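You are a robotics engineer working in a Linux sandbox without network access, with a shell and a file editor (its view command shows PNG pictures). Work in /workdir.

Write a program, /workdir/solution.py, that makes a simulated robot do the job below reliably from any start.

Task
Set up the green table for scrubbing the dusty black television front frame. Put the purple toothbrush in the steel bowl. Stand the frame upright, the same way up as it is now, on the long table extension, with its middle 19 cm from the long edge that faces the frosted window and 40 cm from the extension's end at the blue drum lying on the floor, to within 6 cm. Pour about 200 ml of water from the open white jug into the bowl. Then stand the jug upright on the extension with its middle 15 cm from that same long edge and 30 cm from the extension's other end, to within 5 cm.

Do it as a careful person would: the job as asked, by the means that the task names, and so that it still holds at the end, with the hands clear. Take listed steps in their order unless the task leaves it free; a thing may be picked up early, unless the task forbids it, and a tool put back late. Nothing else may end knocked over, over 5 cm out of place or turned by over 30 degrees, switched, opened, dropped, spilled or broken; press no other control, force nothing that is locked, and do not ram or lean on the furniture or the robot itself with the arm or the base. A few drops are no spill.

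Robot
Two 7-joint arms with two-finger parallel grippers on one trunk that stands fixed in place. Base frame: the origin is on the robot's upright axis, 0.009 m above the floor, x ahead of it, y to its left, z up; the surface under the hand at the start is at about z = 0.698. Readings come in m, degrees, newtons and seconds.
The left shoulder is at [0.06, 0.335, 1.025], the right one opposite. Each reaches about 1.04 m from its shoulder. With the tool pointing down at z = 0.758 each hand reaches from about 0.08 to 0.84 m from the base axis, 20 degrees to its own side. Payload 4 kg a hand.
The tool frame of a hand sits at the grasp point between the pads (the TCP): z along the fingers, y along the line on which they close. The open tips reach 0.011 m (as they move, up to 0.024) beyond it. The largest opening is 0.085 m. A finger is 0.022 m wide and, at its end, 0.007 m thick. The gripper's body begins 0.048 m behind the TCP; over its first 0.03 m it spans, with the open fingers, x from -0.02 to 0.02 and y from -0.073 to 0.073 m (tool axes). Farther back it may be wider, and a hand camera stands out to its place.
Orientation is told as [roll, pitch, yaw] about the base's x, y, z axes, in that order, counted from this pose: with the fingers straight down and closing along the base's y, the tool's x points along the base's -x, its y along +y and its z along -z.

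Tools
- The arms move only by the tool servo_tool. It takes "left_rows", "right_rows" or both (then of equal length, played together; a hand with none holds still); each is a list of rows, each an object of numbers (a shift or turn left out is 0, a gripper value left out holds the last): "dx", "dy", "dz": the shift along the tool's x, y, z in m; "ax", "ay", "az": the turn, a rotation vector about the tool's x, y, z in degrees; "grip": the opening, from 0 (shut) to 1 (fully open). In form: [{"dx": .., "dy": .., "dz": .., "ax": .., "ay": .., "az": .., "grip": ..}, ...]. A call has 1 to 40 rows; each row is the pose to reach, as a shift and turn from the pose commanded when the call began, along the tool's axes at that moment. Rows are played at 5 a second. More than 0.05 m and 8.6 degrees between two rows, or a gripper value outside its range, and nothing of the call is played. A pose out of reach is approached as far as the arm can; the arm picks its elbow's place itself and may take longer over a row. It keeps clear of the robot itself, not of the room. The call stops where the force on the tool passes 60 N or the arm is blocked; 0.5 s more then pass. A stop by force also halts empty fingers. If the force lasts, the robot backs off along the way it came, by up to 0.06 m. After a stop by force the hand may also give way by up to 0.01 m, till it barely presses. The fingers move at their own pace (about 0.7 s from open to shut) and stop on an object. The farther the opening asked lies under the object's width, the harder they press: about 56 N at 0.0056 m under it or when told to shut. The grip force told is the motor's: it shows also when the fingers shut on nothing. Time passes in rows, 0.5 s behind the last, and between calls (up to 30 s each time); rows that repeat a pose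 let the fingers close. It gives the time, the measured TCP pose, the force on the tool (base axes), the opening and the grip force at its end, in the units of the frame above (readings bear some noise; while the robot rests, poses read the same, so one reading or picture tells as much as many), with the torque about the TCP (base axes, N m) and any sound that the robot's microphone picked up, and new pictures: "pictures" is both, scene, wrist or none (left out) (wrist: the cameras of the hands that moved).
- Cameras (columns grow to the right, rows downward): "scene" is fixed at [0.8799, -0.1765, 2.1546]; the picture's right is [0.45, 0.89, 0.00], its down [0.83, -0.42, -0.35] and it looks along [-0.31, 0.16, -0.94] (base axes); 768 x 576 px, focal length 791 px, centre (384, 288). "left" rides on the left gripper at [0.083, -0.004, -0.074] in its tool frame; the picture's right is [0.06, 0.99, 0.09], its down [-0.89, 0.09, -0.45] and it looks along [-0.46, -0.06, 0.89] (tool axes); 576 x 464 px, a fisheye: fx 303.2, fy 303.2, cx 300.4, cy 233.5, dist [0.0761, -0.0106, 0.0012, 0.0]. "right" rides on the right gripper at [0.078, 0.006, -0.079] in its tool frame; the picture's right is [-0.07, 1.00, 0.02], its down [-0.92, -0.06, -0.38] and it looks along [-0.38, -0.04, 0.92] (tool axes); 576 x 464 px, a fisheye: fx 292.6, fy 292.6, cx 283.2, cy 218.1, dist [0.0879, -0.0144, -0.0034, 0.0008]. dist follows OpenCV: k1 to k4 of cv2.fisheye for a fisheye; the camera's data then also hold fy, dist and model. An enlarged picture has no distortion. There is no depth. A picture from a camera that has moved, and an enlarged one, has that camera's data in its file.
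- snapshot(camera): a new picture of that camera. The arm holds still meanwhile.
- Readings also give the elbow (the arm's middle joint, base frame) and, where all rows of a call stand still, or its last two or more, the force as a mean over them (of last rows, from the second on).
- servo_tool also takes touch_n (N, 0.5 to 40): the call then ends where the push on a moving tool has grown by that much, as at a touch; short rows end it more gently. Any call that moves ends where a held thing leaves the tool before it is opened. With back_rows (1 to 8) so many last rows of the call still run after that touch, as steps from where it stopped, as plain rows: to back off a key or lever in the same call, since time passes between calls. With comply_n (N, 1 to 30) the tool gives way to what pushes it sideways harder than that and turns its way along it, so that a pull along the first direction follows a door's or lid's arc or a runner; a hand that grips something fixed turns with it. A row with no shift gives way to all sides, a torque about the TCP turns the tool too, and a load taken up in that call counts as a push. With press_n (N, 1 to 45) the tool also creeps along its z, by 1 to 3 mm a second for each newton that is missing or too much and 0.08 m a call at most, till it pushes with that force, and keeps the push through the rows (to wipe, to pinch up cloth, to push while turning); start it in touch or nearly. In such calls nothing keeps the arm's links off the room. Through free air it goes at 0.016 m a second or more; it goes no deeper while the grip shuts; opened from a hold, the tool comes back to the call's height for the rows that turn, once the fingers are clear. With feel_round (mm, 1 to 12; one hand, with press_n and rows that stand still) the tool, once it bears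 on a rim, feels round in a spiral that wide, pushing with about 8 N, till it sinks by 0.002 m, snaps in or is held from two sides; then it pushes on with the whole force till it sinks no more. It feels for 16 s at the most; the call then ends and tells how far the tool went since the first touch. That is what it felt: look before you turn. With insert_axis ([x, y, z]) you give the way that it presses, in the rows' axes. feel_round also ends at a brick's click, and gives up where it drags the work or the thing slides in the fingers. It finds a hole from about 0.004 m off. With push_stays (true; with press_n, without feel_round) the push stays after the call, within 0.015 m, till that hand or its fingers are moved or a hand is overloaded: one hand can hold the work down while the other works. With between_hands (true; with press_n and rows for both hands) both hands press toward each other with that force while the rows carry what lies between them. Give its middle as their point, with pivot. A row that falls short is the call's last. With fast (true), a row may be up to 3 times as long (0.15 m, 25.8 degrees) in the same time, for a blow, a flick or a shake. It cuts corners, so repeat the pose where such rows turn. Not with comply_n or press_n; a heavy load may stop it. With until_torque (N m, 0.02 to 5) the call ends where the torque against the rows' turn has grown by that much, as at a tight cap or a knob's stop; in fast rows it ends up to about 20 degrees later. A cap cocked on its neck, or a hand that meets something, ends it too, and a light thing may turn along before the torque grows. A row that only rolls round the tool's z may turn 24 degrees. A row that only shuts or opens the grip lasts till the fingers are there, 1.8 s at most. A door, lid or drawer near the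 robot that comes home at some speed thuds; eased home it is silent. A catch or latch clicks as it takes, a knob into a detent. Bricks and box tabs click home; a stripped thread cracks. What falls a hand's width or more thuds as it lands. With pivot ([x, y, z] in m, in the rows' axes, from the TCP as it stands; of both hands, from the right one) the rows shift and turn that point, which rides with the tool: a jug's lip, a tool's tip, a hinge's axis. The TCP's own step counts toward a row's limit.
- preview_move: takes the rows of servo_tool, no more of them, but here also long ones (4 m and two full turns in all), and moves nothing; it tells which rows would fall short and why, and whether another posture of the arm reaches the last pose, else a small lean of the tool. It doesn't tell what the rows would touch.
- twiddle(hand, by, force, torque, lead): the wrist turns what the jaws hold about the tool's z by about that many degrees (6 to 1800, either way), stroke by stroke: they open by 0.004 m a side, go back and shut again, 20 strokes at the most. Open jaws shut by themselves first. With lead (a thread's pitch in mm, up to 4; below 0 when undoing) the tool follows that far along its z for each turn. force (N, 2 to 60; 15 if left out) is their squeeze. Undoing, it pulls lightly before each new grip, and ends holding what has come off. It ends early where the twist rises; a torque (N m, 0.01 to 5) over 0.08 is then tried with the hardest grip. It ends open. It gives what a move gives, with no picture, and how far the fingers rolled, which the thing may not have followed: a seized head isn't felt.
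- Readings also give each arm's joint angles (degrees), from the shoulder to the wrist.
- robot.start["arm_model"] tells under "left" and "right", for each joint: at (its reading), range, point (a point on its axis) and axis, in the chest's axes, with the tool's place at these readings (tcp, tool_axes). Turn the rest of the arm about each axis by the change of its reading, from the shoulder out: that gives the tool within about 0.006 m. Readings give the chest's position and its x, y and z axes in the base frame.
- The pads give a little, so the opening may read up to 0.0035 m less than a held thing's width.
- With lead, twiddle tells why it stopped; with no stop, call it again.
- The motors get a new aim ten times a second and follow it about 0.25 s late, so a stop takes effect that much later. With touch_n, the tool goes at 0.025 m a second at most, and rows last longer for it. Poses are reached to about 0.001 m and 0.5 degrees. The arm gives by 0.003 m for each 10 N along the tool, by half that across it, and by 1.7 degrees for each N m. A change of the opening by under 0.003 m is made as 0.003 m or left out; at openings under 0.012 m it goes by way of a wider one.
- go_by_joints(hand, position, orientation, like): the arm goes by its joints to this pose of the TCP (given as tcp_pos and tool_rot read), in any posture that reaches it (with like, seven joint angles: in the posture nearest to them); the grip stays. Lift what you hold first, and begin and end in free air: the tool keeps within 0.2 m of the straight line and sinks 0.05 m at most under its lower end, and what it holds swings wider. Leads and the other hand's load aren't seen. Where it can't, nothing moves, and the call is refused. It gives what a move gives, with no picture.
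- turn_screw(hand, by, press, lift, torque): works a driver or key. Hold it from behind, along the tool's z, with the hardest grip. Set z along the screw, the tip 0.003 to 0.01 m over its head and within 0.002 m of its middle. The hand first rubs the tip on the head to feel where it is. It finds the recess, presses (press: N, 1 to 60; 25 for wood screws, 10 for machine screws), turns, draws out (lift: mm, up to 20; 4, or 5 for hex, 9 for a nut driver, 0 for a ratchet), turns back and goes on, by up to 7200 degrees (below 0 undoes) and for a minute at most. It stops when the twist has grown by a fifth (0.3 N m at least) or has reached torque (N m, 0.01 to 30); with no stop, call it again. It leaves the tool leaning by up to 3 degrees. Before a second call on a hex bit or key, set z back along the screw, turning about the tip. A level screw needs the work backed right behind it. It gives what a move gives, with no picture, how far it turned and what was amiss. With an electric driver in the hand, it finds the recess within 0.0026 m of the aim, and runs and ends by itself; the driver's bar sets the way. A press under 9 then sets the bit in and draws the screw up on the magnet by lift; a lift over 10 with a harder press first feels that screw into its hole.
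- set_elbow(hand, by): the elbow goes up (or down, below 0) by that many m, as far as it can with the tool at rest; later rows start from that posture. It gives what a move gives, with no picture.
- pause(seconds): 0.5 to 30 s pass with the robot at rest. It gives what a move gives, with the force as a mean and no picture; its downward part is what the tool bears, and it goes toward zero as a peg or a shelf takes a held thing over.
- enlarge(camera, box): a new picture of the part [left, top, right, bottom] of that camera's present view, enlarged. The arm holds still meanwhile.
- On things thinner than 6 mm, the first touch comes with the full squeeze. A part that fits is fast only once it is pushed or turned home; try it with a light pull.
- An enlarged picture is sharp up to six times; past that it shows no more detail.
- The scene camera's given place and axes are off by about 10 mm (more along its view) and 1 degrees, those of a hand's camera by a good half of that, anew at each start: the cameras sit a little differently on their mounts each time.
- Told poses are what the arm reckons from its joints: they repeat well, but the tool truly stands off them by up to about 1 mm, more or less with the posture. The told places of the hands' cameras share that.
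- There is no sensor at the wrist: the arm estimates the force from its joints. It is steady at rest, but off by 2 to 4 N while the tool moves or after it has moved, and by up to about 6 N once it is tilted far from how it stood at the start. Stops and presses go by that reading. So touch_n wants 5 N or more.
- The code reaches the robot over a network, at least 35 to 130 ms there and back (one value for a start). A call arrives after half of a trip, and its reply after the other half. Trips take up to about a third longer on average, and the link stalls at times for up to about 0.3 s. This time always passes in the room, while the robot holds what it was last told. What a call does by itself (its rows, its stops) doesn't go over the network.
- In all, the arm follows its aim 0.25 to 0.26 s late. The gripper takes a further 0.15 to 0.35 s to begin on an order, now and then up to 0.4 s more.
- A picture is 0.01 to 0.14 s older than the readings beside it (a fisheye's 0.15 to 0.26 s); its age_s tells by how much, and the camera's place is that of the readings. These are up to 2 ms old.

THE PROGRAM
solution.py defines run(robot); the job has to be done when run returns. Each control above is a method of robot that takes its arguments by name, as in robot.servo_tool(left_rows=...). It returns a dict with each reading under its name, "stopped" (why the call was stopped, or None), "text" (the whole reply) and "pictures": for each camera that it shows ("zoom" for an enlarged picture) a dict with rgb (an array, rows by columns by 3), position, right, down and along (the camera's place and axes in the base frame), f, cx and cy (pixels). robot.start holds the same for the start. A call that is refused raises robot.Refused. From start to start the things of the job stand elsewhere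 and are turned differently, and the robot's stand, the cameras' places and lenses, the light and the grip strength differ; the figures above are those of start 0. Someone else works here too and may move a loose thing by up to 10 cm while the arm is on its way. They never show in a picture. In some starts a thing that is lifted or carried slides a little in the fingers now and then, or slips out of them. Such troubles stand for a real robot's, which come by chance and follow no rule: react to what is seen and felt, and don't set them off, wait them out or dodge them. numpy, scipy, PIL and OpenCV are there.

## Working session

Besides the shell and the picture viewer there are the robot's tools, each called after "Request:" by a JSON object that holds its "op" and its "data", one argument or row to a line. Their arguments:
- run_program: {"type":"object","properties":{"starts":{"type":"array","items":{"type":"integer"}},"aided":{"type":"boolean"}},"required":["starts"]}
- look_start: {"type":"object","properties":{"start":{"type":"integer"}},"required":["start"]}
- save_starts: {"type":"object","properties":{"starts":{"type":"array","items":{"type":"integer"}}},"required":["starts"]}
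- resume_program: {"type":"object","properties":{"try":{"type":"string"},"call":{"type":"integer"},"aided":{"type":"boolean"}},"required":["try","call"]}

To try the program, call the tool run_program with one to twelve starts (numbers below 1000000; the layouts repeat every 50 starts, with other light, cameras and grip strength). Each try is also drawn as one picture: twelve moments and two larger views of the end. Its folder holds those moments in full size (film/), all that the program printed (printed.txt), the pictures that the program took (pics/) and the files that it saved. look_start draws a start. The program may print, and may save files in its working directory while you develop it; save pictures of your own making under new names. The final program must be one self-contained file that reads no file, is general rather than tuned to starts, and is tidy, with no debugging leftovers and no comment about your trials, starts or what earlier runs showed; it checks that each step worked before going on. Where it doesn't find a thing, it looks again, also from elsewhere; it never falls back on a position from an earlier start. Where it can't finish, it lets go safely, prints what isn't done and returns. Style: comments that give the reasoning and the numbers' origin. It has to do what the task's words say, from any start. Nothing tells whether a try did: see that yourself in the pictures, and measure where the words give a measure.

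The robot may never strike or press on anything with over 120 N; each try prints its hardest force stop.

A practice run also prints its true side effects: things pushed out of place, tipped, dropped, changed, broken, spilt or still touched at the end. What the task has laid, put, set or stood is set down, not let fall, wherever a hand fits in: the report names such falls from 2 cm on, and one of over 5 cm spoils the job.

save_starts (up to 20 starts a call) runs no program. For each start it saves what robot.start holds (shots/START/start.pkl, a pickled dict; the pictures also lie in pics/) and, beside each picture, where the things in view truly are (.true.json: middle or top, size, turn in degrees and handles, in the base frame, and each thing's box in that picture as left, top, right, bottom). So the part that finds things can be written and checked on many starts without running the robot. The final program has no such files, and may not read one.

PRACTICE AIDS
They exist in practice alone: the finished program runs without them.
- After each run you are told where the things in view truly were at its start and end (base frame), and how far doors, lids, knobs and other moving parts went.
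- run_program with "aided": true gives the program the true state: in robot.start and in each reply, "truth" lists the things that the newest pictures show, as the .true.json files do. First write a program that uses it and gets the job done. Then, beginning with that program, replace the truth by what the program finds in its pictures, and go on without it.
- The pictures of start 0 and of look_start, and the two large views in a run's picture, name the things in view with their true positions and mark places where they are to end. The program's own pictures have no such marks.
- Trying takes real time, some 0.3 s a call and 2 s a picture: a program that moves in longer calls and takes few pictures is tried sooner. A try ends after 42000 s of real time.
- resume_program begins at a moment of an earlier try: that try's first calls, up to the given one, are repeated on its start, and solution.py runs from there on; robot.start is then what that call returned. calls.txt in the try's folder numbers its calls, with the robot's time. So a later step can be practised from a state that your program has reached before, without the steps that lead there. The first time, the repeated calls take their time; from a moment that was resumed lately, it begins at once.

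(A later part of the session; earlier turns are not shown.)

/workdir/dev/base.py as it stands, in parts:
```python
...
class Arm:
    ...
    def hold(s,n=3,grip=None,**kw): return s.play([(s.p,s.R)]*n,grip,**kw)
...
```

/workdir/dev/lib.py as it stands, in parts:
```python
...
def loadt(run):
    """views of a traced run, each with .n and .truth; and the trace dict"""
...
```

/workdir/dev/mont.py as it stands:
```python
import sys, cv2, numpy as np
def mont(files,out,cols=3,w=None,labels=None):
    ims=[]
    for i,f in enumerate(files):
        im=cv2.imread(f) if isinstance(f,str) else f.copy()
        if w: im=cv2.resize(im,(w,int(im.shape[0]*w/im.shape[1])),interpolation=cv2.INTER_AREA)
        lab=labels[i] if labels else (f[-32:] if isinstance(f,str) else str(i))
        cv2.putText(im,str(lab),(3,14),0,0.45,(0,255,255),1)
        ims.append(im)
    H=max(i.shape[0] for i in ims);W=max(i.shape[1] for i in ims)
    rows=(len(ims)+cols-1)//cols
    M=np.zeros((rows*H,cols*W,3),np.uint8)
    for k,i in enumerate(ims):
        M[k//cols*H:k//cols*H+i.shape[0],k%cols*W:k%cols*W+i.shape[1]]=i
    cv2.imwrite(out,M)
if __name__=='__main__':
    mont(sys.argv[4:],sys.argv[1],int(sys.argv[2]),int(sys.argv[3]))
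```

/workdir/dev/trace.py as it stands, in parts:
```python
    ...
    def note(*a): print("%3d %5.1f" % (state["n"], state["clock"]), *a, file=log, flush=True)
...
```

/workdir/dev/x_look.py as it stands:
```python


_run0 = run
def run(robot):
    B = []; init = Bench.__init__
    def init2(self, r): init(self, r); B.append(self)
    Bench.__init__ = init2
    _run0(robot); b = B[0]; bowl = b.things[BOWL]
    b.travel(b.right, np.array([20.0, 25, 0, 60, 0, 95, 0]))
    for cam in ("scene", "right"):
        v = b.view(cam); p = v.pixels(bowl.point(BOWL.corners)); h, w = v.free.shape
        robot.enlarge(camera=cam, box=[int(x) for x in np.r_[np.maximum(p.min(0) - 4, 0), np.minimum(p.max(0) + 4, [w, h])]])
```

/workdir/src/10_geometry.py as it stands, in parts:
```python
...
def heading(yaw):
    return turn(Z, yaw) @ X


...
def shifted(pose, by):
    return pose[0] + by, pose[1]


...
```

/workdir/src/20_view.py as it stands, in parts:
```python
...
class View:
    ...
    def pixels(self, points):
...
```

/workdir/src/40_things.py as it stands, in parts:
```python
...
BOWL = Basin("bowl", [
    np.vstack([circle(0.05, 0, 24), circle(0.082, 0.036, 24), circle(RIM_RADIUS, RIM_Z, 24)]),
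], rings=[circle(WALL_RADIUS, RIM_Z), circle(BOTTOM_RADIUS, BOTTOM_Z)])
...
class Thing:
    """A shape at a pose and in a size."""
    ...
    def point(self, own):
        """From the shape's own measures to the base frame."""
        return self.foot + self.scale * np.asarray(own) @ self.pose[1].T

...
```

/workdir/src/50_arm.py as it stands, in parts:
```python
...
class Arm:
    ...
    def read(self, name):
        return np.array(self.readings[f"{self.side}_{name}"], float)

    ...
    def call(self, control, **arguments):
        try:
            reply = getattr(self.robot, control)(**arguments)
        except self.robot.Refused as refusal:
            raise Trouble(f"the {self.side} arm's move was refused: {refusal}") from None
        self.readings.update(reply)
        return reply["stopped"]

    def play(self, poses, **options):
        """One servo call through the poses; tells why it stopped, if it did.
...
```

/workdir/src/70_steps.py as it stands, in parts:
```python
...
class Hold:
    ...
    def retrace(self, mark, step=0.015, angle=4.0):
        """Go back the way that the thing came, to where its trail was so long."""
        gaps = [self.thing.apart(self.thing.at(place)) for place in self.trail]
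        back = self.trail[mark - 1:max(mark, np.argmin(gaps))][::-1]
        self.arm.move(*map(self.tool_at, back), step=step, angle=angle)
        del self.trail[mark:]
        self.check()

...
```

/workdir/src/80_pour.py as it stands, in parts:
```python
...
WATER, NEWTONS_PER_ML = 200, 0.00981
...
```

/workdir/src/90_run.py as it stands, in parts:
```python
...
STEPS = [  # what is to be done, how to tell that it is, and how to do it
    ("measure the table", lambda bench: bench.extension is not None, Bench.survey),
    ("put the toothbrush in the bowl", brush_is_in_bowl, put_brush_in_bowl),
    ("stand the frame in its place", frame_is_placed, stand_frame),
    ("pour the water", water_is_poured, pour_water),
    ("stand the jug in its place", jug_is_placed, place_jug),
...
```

View /tmp/a.png

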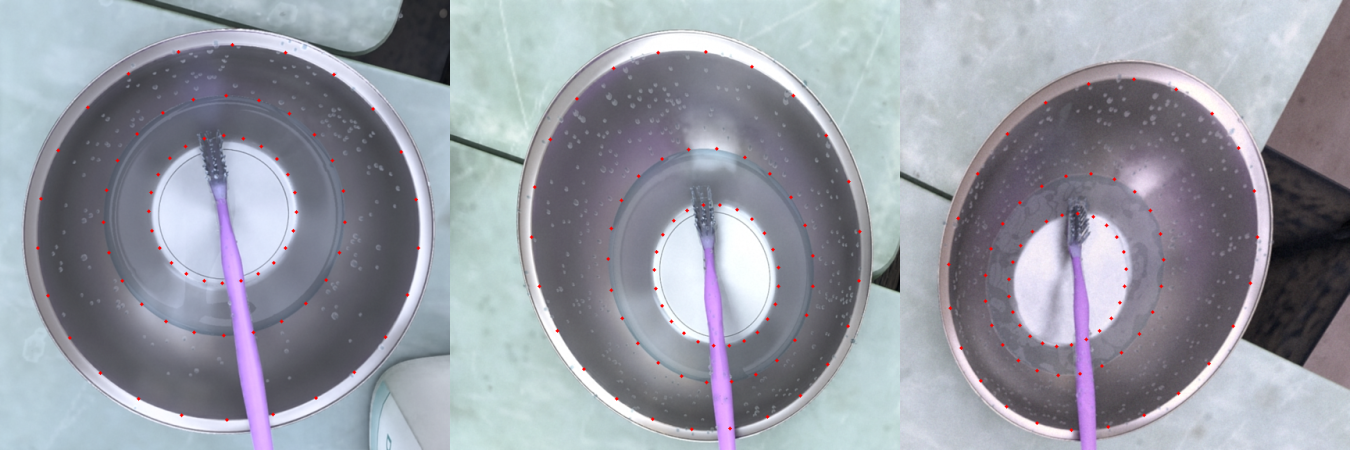

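```bash
cd /workdir; ls runs/022_start66/film runs/022_start66/pics | tail -22 | tr '\n' ' '; python3 - <<'EOF'
exec(open('dev/lib.py').read())
out=[]
for run in ('022_start66','022_start61'):
    V,D=loadt(run); k=D['views'][-1]; b=Thing(BOWL,*k['things']['bowl'])
    row=[cv2.resize(cv2.imdecode(D['views'][-3]['pic']['rgb'],1)[...,::-1],(500,500),interpolation=cv2.INTER_AREA)]
    sm=[]
    for v in [v for v in V if v.camera=='right'][-4:]:
        p=v.pixels(b.point(BOWL.corners)); c=(p.max(0)+p.min(0))/2; r=np.ptp(p,axis=0).max()*.55; s=125/r
        sm.append(cv2.warpAffine(v.rgb[...,::-1].astype(np.uint8),np.array([[s,0,125-s*c[0]],[0,s,125-s*c[1]]]),(250,250),flags=cv2.INTER_CUBIC))
    row.append(np.vstack([np.hstack(sm[:2]),np.hstack(sm[2:])])); out.append(np.hstack(row))
cv2.imwrite('/tmp/b2.png',np.vstack(out))
EOF
```

```text
165_scene.json 165_scene.png 229_left.json 229_left.png 230_right.json 230_right.png 231_scene.json 231_scene.png 240_left.json 240_left.png 241_right.json 241_right.png 242_scene.json 242_scene.png 245_scene.json 245_scene.png 246_zoom.json 246_zoom.png 247_right.json 247_right.png 248_zoom.json 248_zoom.png 
```

View /tmp/b2.png

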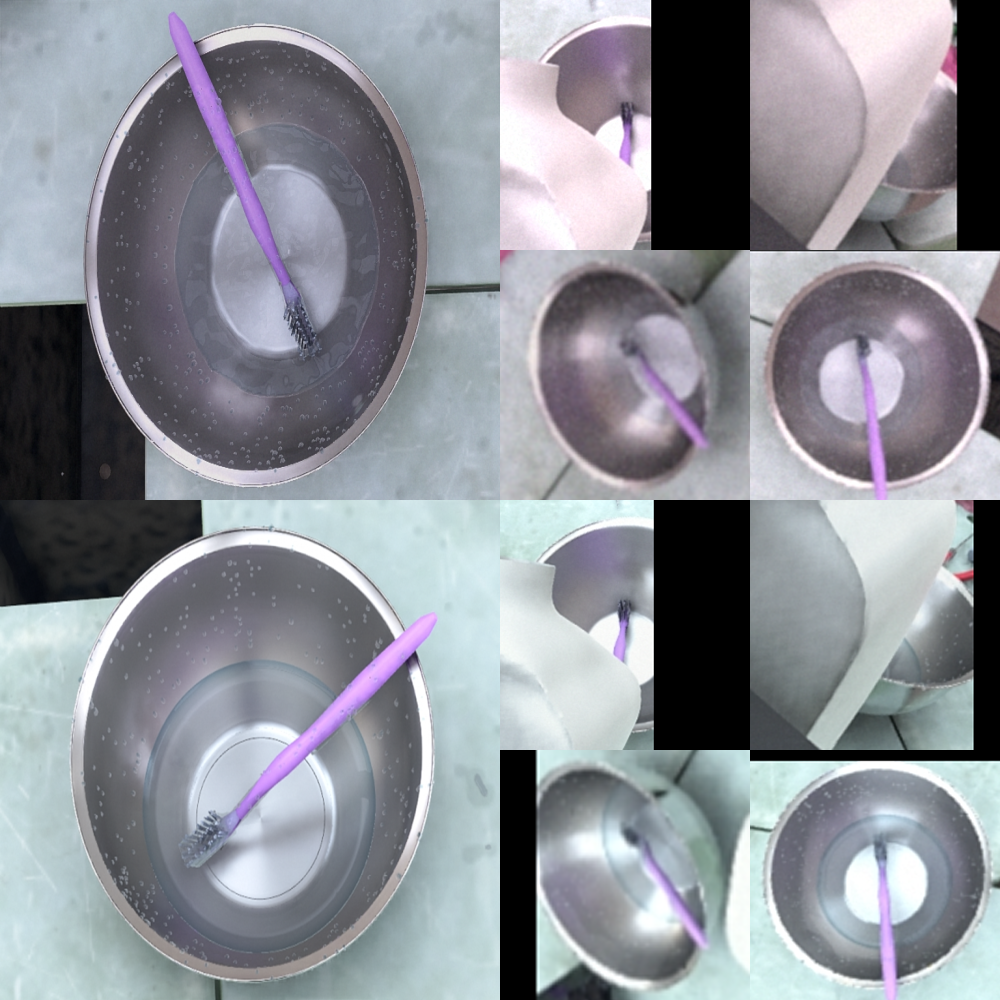

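```bash
cd /workdir && grep -h "SPOT jug" runs/022_start57/log.txt runs/022_start60/log.txt | cut -c1-70 | awk 'NR<4||(NR>8&&NR<13)'; tail -22 runs/022_start61/times.txt | awk '{printf "%s:%s/%s ", $2,$3,$4}'; echo; tail -22 runs/022_start66/times.txt | awk '{printf "%s:%s/%s ", $2,$3,$4}'; cat > dev/x_weigh.py <<'EOF'


_measure_out = measure_out
def measure_out(bench, hold, yaws):
    arm = hold.arm; home = arm.pose; mark = len(hold.trail); rg = np.random.default_rng(1)
    def weigh():
        out = []
        for i in range(160):
            arm.play([shifted(home, 0.003 * heading(90 * i)), home, home, home]); out.append(arm.read("ft_force")[2])
        note("WEIGH", *out); return np.mean(out), np.std(out)
    a = weigh(); _measure_out(bench, hold, yaws); hold.retrace(mark, step=0.03, angle=8); arm.call("pause", seconds=6); b = weigh()
    print("weighed %.0f ml (sd %.2f %.2f), meter %.0f" % ((b[0] - a[0]) / NEWTONS_PER_ML, a[1], b[1], bench.poured))
del STEPS[1:3]
EOF
./b dev/x_weigh.py dev/x_look.py
```

```text
 27  47.9 SPOT jug True m0.48 [ 0.3956 -0.1651] -93.0 s0.985  6.8s
 38  83.0 SPOT jug True m0.30 [ 0.397  -0.1653] -90.6 s0.989  0.5s
 67 128.0 SPOT jug True m0.48 [ 0.3969 -0.1655] -93.6 s0.987  0.5s
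 36  85.7 SPOT jug True m0.30 [ 0.3092 -0.2467] -74.5 s1.048  0.5s
 68 133.1 SPOT jug True m0.54 [ 0.3068 -0.2404] -73.8 s1.027  0.5s
 83 166.1 SPOT jug True m0.55 [ 0.3083 -0.2422] -74.5 s1.015  0.5s
 91 184.1 SPOT jug True m0.48 [ 0.308  -0.2417] -74.6 s1.007  0.7s
servo_tool:4.80/307.2 servo_tool:3.00/5.4 snapshot:0.00/3.6 snapshot:0.00/2.1 snapshot:0.00/1.8 servo_tool:4.60/6.7 servo_tool:4.20/6.4 servo_tool:1.60/1.8 servo_tool:2.00/2.1 go_by_joints:0.80/0.9 go_by_joints:3.00/2.9 go_by_joints:2.90/3.8 go_by_joints:2.90/2.9 snapshot:0.00/1.6 snapshot:0.00/1.0 snapshot:0.00/0.9 go_by_joints:4.20/3.9 go_by_joints:2.20/2.3 snapshot:0.00/1.0 enlarge:0.00/1.0 snapshot:0.00/1.1 enlarge:0.00/1.4 
pause:1.00/53.5 servo_tool:5.00/132.4 servo_tool:3.10/51.9 snapshot:0.00/2.4 snapshot:0.00/2.7 snapshot:0.00/2.4 servo_tool:4.10/63.5 servo_tool:4.30/73.0 servo_tool:2.00/31.8 servo_tool:2.00/31.7 go_by_joints:2.50/40.2 go_by_joints:2.60/39.7 go_by_joints:2.60/41.5 snapshot:0.00/1.9 snapshot:0.00/2.2 snapshot:0.00/2.0 go_by_joints:3.80/57.6 go_by_joints:2.30/35.3 snapshot:0.00/1.9 enlarge:0.00/2.4 snapshot:0.00/2.4 enlarge:0.00/2.3 1696 solution.py
```

```bash
cd /workdir && ls && ls src dev && wc -l src/*.py && cat b && cat dev/x_weigh.py && cat dev/x_look.py
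```

```text
__pycache__
b
dev
lg
pics
runs
shots
solution.py
src
start0
dev:
base.py
cal.pkl
e1.py
e2.py
e3.py
e4.py
e5.py
e6.py
ext.py
fake.py
ff.py
flow.py
level.py
lib.py
meter.py
mont.py
ov.py
scale.py
show.py
sum.py
summ.py
t1.py
t10.py
t2.py
t20.py
t21.py
t22.py
t23.py
t3.py
t4.py
t5.py
t6.py
t7.py
t8.py
t9.py
trace.py
x_dry.py
x_look.py
x_neck.py
x_roll.py
x_scale.py
x_spill.py
x_weigh.py

src:
10_geometry.py
20_view.py
30_table.py
40_things.py
50_arm.py
60_bench.py
70_steps.py
80_pour.py
90_run.py
   90 src/10_geometry.py
  136 src/20_view.py
  146 src/30_table.py
  286 src/40_things.py
  175 src/50_arm.py
  218 src/60_bench.py
  269 src/70_steps.py
  241 src/80_pour.py
   37 src/90_run.py
 1598 total
#!/bin/sh
cd /workdir
if [ "$1" = clean ]; then cat src/*.py > solution.py; else cat src/*.py "$@" dev/trace.py > solution.py; fi
python3 -m py_compile solution.py && wc -l solution.py


_measure_out = measure_out
def measure_out(bench, hold, yaws):
    arm = hold.arm; home = arm.pose; mark = len(hold.trail); rg = np.random.default_rng(1)
    def weigh():
        out = []
        for i in range(160):
            arm.play([shifted(home, 0.003 * heading(90 * i)), home, home, home]); out.append(arm.read("ft_force")[2])
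        note("WEIGH", *out); return np.mean(out), np.std(out)
    a = weigh(); _measure_out(bench, hold, yaws); hold.retrace(mark, step=0.03, angle=8); arm.call("pause", seconds=6); b = weigh()
    print("weighed %.0f ml (sd %.2f %.2f), meter %.0f" % ((b[0] - a[0]) / NEWTONS_PER_ML, a[1], b[1], bench.poured))
del STEPS[1:3]


_run0 = run
def run(robot):
    B = []; init = Bench.__init__
    def init2(self, r): init(self, r); B.append(self)
    Bench.__init__ = init2
    _run0(robot); b = B[0]; bowl = b.things[BOWL]
    b.travel(b.right, np.array([20.0, 25, 0, 60, 0, 95, 0]))
    for cam in ("scene", "right"):
        v = b.view(cam); p = v.pixels(bowl.point(BOWL.corners)); h, w = v.free.shape
        robot.enlarge(camera=cam, box=[int(x) for x in np.r_[np.maximum(p.min(0) - 4, 0), np.minimum(p.max(0) + 4, [w, h])]])
```

```bash
cd /workdir && cat src/10_geometry.py src/20_view.py src/30_table.py
```

```text
import itertools

import cv2
import numpy as np
from scipy.optimize import least_squares, minimize
from scipy.sparse.csgraph import dijkstra
from scipy.spatial import ConvexHull
from scipy.spatial.transform import Rotation

# --------------------------------------------------------------------------------------
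# Geometry. Lengths are metres, angles degrees; a pose is (position, rotation matrix).
# --------------------------------------------------------------------------------------

X, Y, Z = np.eye(3)
FINGERS_DOWN = np.diag([-1.0, 1.0, -1.0])  # the tool's axes when it reads [0, 0, 0]


class Trouble(Exception):
    """Something is not as the step needs it."""


def unit(v):
    return np.asarray(v, float) / np.linalg.norm(v)


def flat(v):
    """The level part of a vector."""
    return np.asarray(v, float) * [1, 1, 0]


def turn(axis, degrees):
    return Rotation.from_rotvec(unit(axis) * np.radians(degrees)).as_matrix()


def heading(yaw):
    return turn(Z, yaw) @ X


def yaw_of(v):
    return float(np.degrees(np.arctan2(v[1], v[0])))


def wrap(degrees):
    return (degrees + 180) % 360 - 180


def tool_axes(fingers, closing):
    """The tool's rotation from the way its fingers point and the line they close on."""
    z = unit(fingers)
    x = unit(np.cross(closing, z))
    return np.column_stack([x, np.cross(z, x), z])


def shifted(pose, by):
    return pose[0] + by, pose[1]


def backed(pose, by):
    """The pose drawn back along its own fingers."""
    return shifted(pose, -by * pose[1][:, 2])


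def compose(a, b):
    return a[0] + a[1] @ b[0], a[1] @ b[1]


def inverse(pose):
    return -pose[1].T @ pose[0], pose[1].T


def between(poses, step, angle):
    """Poses along straight lines through the given ones, without the first."""
    out = []
    for (p0, r0), (p1, r1) in zip(poses, poses[1:]):
        spin = Rotation.from_matrix(r1 @ r0.T).as_rotvec()
        n = max(1, np.linalg.norm(p1 - p0) / step, np.degrees(np.linalg.norm(spin)) / angle)
        for t in np.linspace(0, 1, int(np.ceil(n)) + 1)[1:]:
            out.append((p0 + t * (p1 - p0), Rotation.from_rotvec(t * spin).as_matrix() @ r0))
    return out


def circle(radius, z, n=48):
    a = np.arange(n) * 2 * np.pi / n
    return np.column_stack([radius * np.cos(a), radius * np.sin(a), np.full(n, z)])


def box(xs, ys, zs):
    return np.array(list(itertools.product(xs, ys, zs)), float)


# --------------------------------------------------------------------------------------
# Pictures
# --------------------------------------------------------------------------------------


class View:
    """A picture together with the place of its camera."""

    def __init__(self, picture, camera, readings):
        self.camera = camera
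        self.rgb = np.asarray(picture["rgb"], np.float32)
        self.focal = np.array([picture["f"], picture.get("fy", picture["f"])])
        # The told centre counts from the picture's edge, arrays from the first pixel's middle.
        self.centre = np.array([picture["cx"], picture["cy"]]) - 0.5
        self.fisheye = picture["dist"] if picture.get("model") == "fisheye" else None
        self.told = (np.array(picture["position"], float),
                     np.column_stack([picture["right"], picture["down"], picture["along"]]))
        self.readings = readings
        self.fields = {}
        self.table_colour, self.things = None, {}  # known once the table is surveyed
        self.carrier = (np.zeros(3), np.eye(3)) if camera == "scene" else tool_pose(readings, camera)
        self.correct(np.zeros(6))
        self.hide_fingers()

    def correct(self, error):
        """Allow for the mount's error: a shift and a turn in the axes of what carries it."""
        carrier = self.carrier[1]
        self.position = self.told[0] + carrier @ error[:3]
        self.axes = Rotation.from_rotvec(carrier @ error[3:]).as_matrix() @ self.told[1]

    def hide_fingers(self):
        """Leave out the hand's own fingers and body (the gripper's told sizes, 3 mm wider)."""
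        self.free = np.ones(self.rgb.shape[:2], np.float32)
        if self.camera == "scene":
            return
        half = self.readings[self.camera + "_gripper_width"] / 2
        for side in (-1, 1):
            tip = box((-0.014, 0.014), side * (half + np.array([-0.003, 0.01])),
                      [tip_reach(2 * half) + 0.003])
            root = box((-0.016, 0.016), side * (half + np.array([-0.003, 0.02])),
                       [tip_reach(2 * half) - 0.04])
            body = box((-0.023, 0.023), (0, side * 0.076), (-0.08, -0.062))
            for part in (np.vstack([tip, root]), np.vstack([root, body])):
                self.hide(part @ self.carrier[1].T + self.carrier[0])

    def hide(self, corners):
        """Leave out the pixels that a convex solid covers."""
        a, b = np.triu_indices(len(corners), 1)
        points = np.vstack([corners, (corners[a] + corners[b]) / 2])
        points = points[(points - self.position) @ self.axes[:, 2] > 0.01]
        if len(points) > 2:
            cv2.fillConvexPoly(self.free, cv2.convexHull(self.pixels(points).astype(np.int32)), 0)

    def hide_balls(self, centres, radii):
        for centre, radius in zip(centres, radii):
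            depth = (centre - self.position) @ self.axes[:, 2]
            if depth > radius:
                across = tool_axes(centre - self.position, self.axes[:, 1])
                self.hide(centre + circle(radius, 0, 12) @ across.T)

    def _stretch(self, angle):
        return np.polyval([*self.fisheye[::-1], 1], angle * angle)

    def pixels(self, points):
        q = (points - self.position) @ self.axes
        if self.fisheye is None:
            scale = 1 / np.maximum(q[..., 2], 1e-3)
        else:
            off = np.hypot(q[..., 0], q[..., 1]) + 1e-12
            angle = np.minimum(np.arctan2(off, q[..., 2]), 1.5)
            scale = angle * self._stretch(angle) / off
        return q[..., :2] * scale[..., None] * self.focal + self.centre

    def on_plane(self, pixels, z):
        """Where the pixels' rays meet the level plane at height z."""
        q = (pixels - self.centre) / self.focal
        if self.fisheye is not None:
            off = np.linalg.norm(q, axis=-1) + 1e-12
            angle = off
            for _ in range(10):
                angle = off / self._stretch(angle)
            q = q * (np.tan(angle) / off)[..., None]
        rays = q @ self.axes[:, :2].T + self.axes[:, 2]
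        return self.position + rays * ((z - self.position[2]) / rays[..., 2])[..., None]

    def at(self, points, image=None):
        """The picture's (or another image's) values where it shows the points."""
        return sample(self.rgb if image is None else image, self.pixels(points))

    def sees(self, points):
        return self.at(points, self.free) > 0.99


def sample(image, pixels):
    """Interpolated values at pixels of shape (n, 2) or (n, m, 2); zero outside the image."""
    shape = pixels.shape[:-1] + image.shape[2:]
    if not pixels.size:
        return np.zeros(shape)
    grid = pixels.reshape(len(pixels), -1, 2).astype(np.float32)
    return cv2.remap(image, grid, None, cv2.INTER_LINEAR).reshape(shape)


def blur(image, sigma):
    return cv2.GaussianBlur(np.asarray(image, np.float32), (0, 0), sigma)


def level_grid(xs, ys, z, step):
    """Points of a level plane: rows run along x, columns along y."""
    x, y = np.meshgrid(np.arange(*xs, step), np.arange(*ys, step), indexing="ij")
    return np.stack([x, y, np.full_like(x, z)], -1)


def tints(rgb, table_colour):
    """Lightness, redness and blueness against the table top, as logarithms.

    Taking the table as the reference cancels each camera's brightness and colour cast.
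    """
    r, g, b = np.moveaxis(np.log((rgb + 4) / (table_colour + 4)), -1, 0)
    return (r + g + b) / 3, r - g, b - g


def is_table(rgb, table_colour):
    light, red, blue = tints(rgb, table_colour)
    return (light > -0.35) & (np.abs(red) < 0.065) & (np.abs(blue) < 0.08)


def tip_reach(opening):
    """How far the fingertips stand beyond the TCP: they swing from 0.024 shut to 0.011 open."""
    return 0.024 - 0.013 * (opening / 0.085) ** 2


def tool_pose(readings, side):
    spin = Rotation.from_euler("xyz", readings[side + "_tool_rot"], degrees=True).as_matrix()
    return np.array(readings[side + "_tcp_pos"], float), spin @ FINGERS_DOWN


# --------------------------------------------------------------------------------------
# The table: its colour, its height and the extension's edges
# --------------------------------------------------------------------------------------

WORK_X, WORK_Y = (0.1, 1.1), (-0.95, 0.85)  # all that the arms can reach ahead of the trunk


def is_glare(rgb):
    """Where a picture is over-exposed it runs into white and has no true colour left."""
    return rgb.max(-1) > 250


def table_colours(views, z):
    """Each camera's colour for the table top, which fills most of the room under the hands."""
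    grid = level_grid((0.35, 0.55), (-0.5, 0.5), z, 0.005)
    seen = {}
    for view in views:
        rgb = view.at(grid)
        seen.setdefault(view.camera, []).append(rgb[view.sees(grid) & ~is_glare(rgb)])
    return {camera: np.median(np.vstack(rgb), 0) for camera, rgb in seen.items()}


def mottle(view, grid, colour):
    """The top's stains and scratches as if seen from above, and where they can be seen."""
    rgb = view.at(grid)
    good = (is_table(blur(rgb, 2), colour) & view.sees(grid)).astype(np.uint8)
    good = cv2.erode(cv2.dilate(good, np.ones((3, 3))), np.ones((9, 9))).astype(np.float32)
    light = tints(rgb, colour)[0] * good
    fine = blur(light, 1.2) / (blur(good, 1.2) + 1e-3) - blur(light, 5) / (blur(good, 5) + 1e-3)
    return np.clip(fine, -0.03, 0.03) * good, good


def common_spots(views, z, colours, reach):
    """Pixels at which pairs of views show the same 10 cm patch of the table top."""
    step, half = 0.002, 24
    grid = level_grid(WORK_X, WORK_Y, z, step)
    maps = [mottle(view, grid, colours[view.camera]) for view in views]
    far = half + int(reach / step)
    spots = []
    for i, j in itertools.combinations(range(len(views)), 2):
        both = cv2.blur(maps[i][1] * maps[j][1], (2 * half, 2 * half))
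        pairs = []
        for r, c in itertools.product(range(far, grid.shape[0] - far, half),
                                      range(far, grid.shape[1] - far, half)):
            if both[r, c] < 0.75:
                continue
            fit = cv2.matchTemplate(maps[j][0][r - far:r + far, c - far:c + far],
                                    maps[i][0][r - half:r + half, c - half:c + half],
                                    cv2.TM_CCOEFF_NORMED)
            _, best, _, (dc, dr) = cv2.minMaxLoc(fit)
            if best > 0.55:  # unrelated patches of this size correlate up to about 0.35
                shift = step * np.array([dr + half - far, dc + half - far, 0])
                pairs.append((grid[r, c], grid[r, c] + shift))
        if pairs:
            a, b = np.swapaxes(pairs, 0, 1)
            spots.append((views[i], views[i].pixels(a), views[j], views[j].pixels(b)))
    return spots


def calibrate(views, z, colours):
    """The table's height and the cameras' mount errors that make all views agree on the top."""
    cameras = sorted(colours)
    # The told uncertainty per axis: 10 mm and 1 degree, a good half of it on the hands.
    spread = np.concatenate([np.repeat([0.007, 0.012], 3) * (1 if c == "scene" else 0.55)
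                             for c in cameras])

    def apply(x):
        errors = dict(zip(cameras, x[1:].reshape(-1, 6)))
        for view in views:
            view.correct(errors[view.camera])
        return errors

    def misfit(x, spots):
        apply(x)
        gaps = [(a.on_plane(pa, x[0]) - b.on_plane(pb, x[0]))[:, :2].ravel()
                for a, pa, b, pb in spots]
        return np.concatenate([*gaps, 0.001 * x[1:] / spread])

    x = np.r_[z, np.zeros(len(spread))]
    for reach in (0.07, 0.012):
        spots = common_spots(views, x[0], colours, reach)
        if sum(len(spot[1]) for spot in spots) < 40:
            raise Trouble("the pictures of the table top don't match")
        x = least_squares(misfit, x, args=(spots,), loss="soft_l1", f_scale=0.001, x_scale=0.01).x
        errors = apply(x)
    return x[0], errors


class Extension:
    """The long table extension, measured from its edge at the window and from its two ends.

    The robot stands at the extension's free long edge with the frosted window at its back,
    so the edge that faces the window is the one nearest to the robot.
    """

    def __init__(self, views, z, colours):
        step = 0.004
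        grid = level_grid(WORK_X, WORK_Y, z, step)
        seen, votes, blue = np.zeros((3, *grid.shape[:2]))
        for view in views:
            rgb, sees = blur(view.at(grid), 0.7), view.sees(grid)
            seen += sees
            # No other surface here runs out of range in green, so such glare speaks for the top.
            glare = is_glare(rgb) & (rgb[..., 1] > 235)
            votes += sees * np.select([glare, is_table(rgb, colours[view.camera])], [0.5, 1], -1)
            blue += sees & (rgb[..., 2] > 1.8 * rgb[..., 0] + 20)
        # What stands on the top hides other parts of it in each view; a majority sees past it.
        top = ((votes > 0) & (seen > 1)).astype(np.uint8)
        patches = cv2.connectedComponents(cv2.morphologyEx(top, cv2.MORPH_OPEN, np.ones((11, 11))))[1]
        top = (patches > 0) & (np.bincount(patches.ravel())[patches] * step ** 2 > 0.05)

        columns = np.flatnonzero(top.sum(0) * step > 0.2)
        if len(columns) * step < 0.5:
            raise Trouble("too little of the table extension is seen")
        edge = grid[top[:, columns].argmax(0), columns]
        line = least_squares(lambda k: np.polyval(k, edge[:, 1]) - edge[:, 0],
                             [0, np.median(edge[:, 0])], loss="cauchy", f_scale=step).x
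        self.along = unit([line[0], 1, 0])
        self.across = np.cross(self.along, Z)
        self.origin = np.array([line[1] - step / 2, 0, z])

        depth, run = self.depth(grid), (grid - self.origin) @ self.along
        strips = [run[top & (abs(depth - d) < step)] for d in np.arange(0.04, 0.26, 0.02)]
        ends = [(strip.min(), strip.max()) for strip in strips if strip.size]
        self.ends = np.median(ends, 0)
        drum = [np.sum((blue > 0.5 * seen) & beyond)
                for beyond in (run < self.ends[0], run > self.ends[1])]
        self.drum_end = int(np.argmax(drum))
        # Away from the drum the extension stands out beyond the main table: its width shows.
        self.width = np.percentile(depth[top & (abs(run - self.ends[1 - self.drum_end]) < 0.15)], 99)
        # Its ends are straight, and whatever its size it is 3.46 times as long as it is wide.
        ragged = np.median(abs(ends - self.ends), 0).max() > 0.01
        if ragged or abs(np.ptp(self.ends) / self.width - 3.46) > 0.15:
            raise Trouble("the table extension's edges aren't found")

    def depth(self, points):
        """How far the points lie from the window's edge."""
        return (points - self.origin) @ self.across

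    def spot(self, from_edge, from_end, drum_end):
        """The point so far from the window's edge and from the drum's end (or the other one)."""
        end = self.drum_end if drum_end else 1 - self.drum_end
        run = self.ends[end] + (-from_end if end else from_end)
        return self.origin + from_edge * self.across + run * self.along
```

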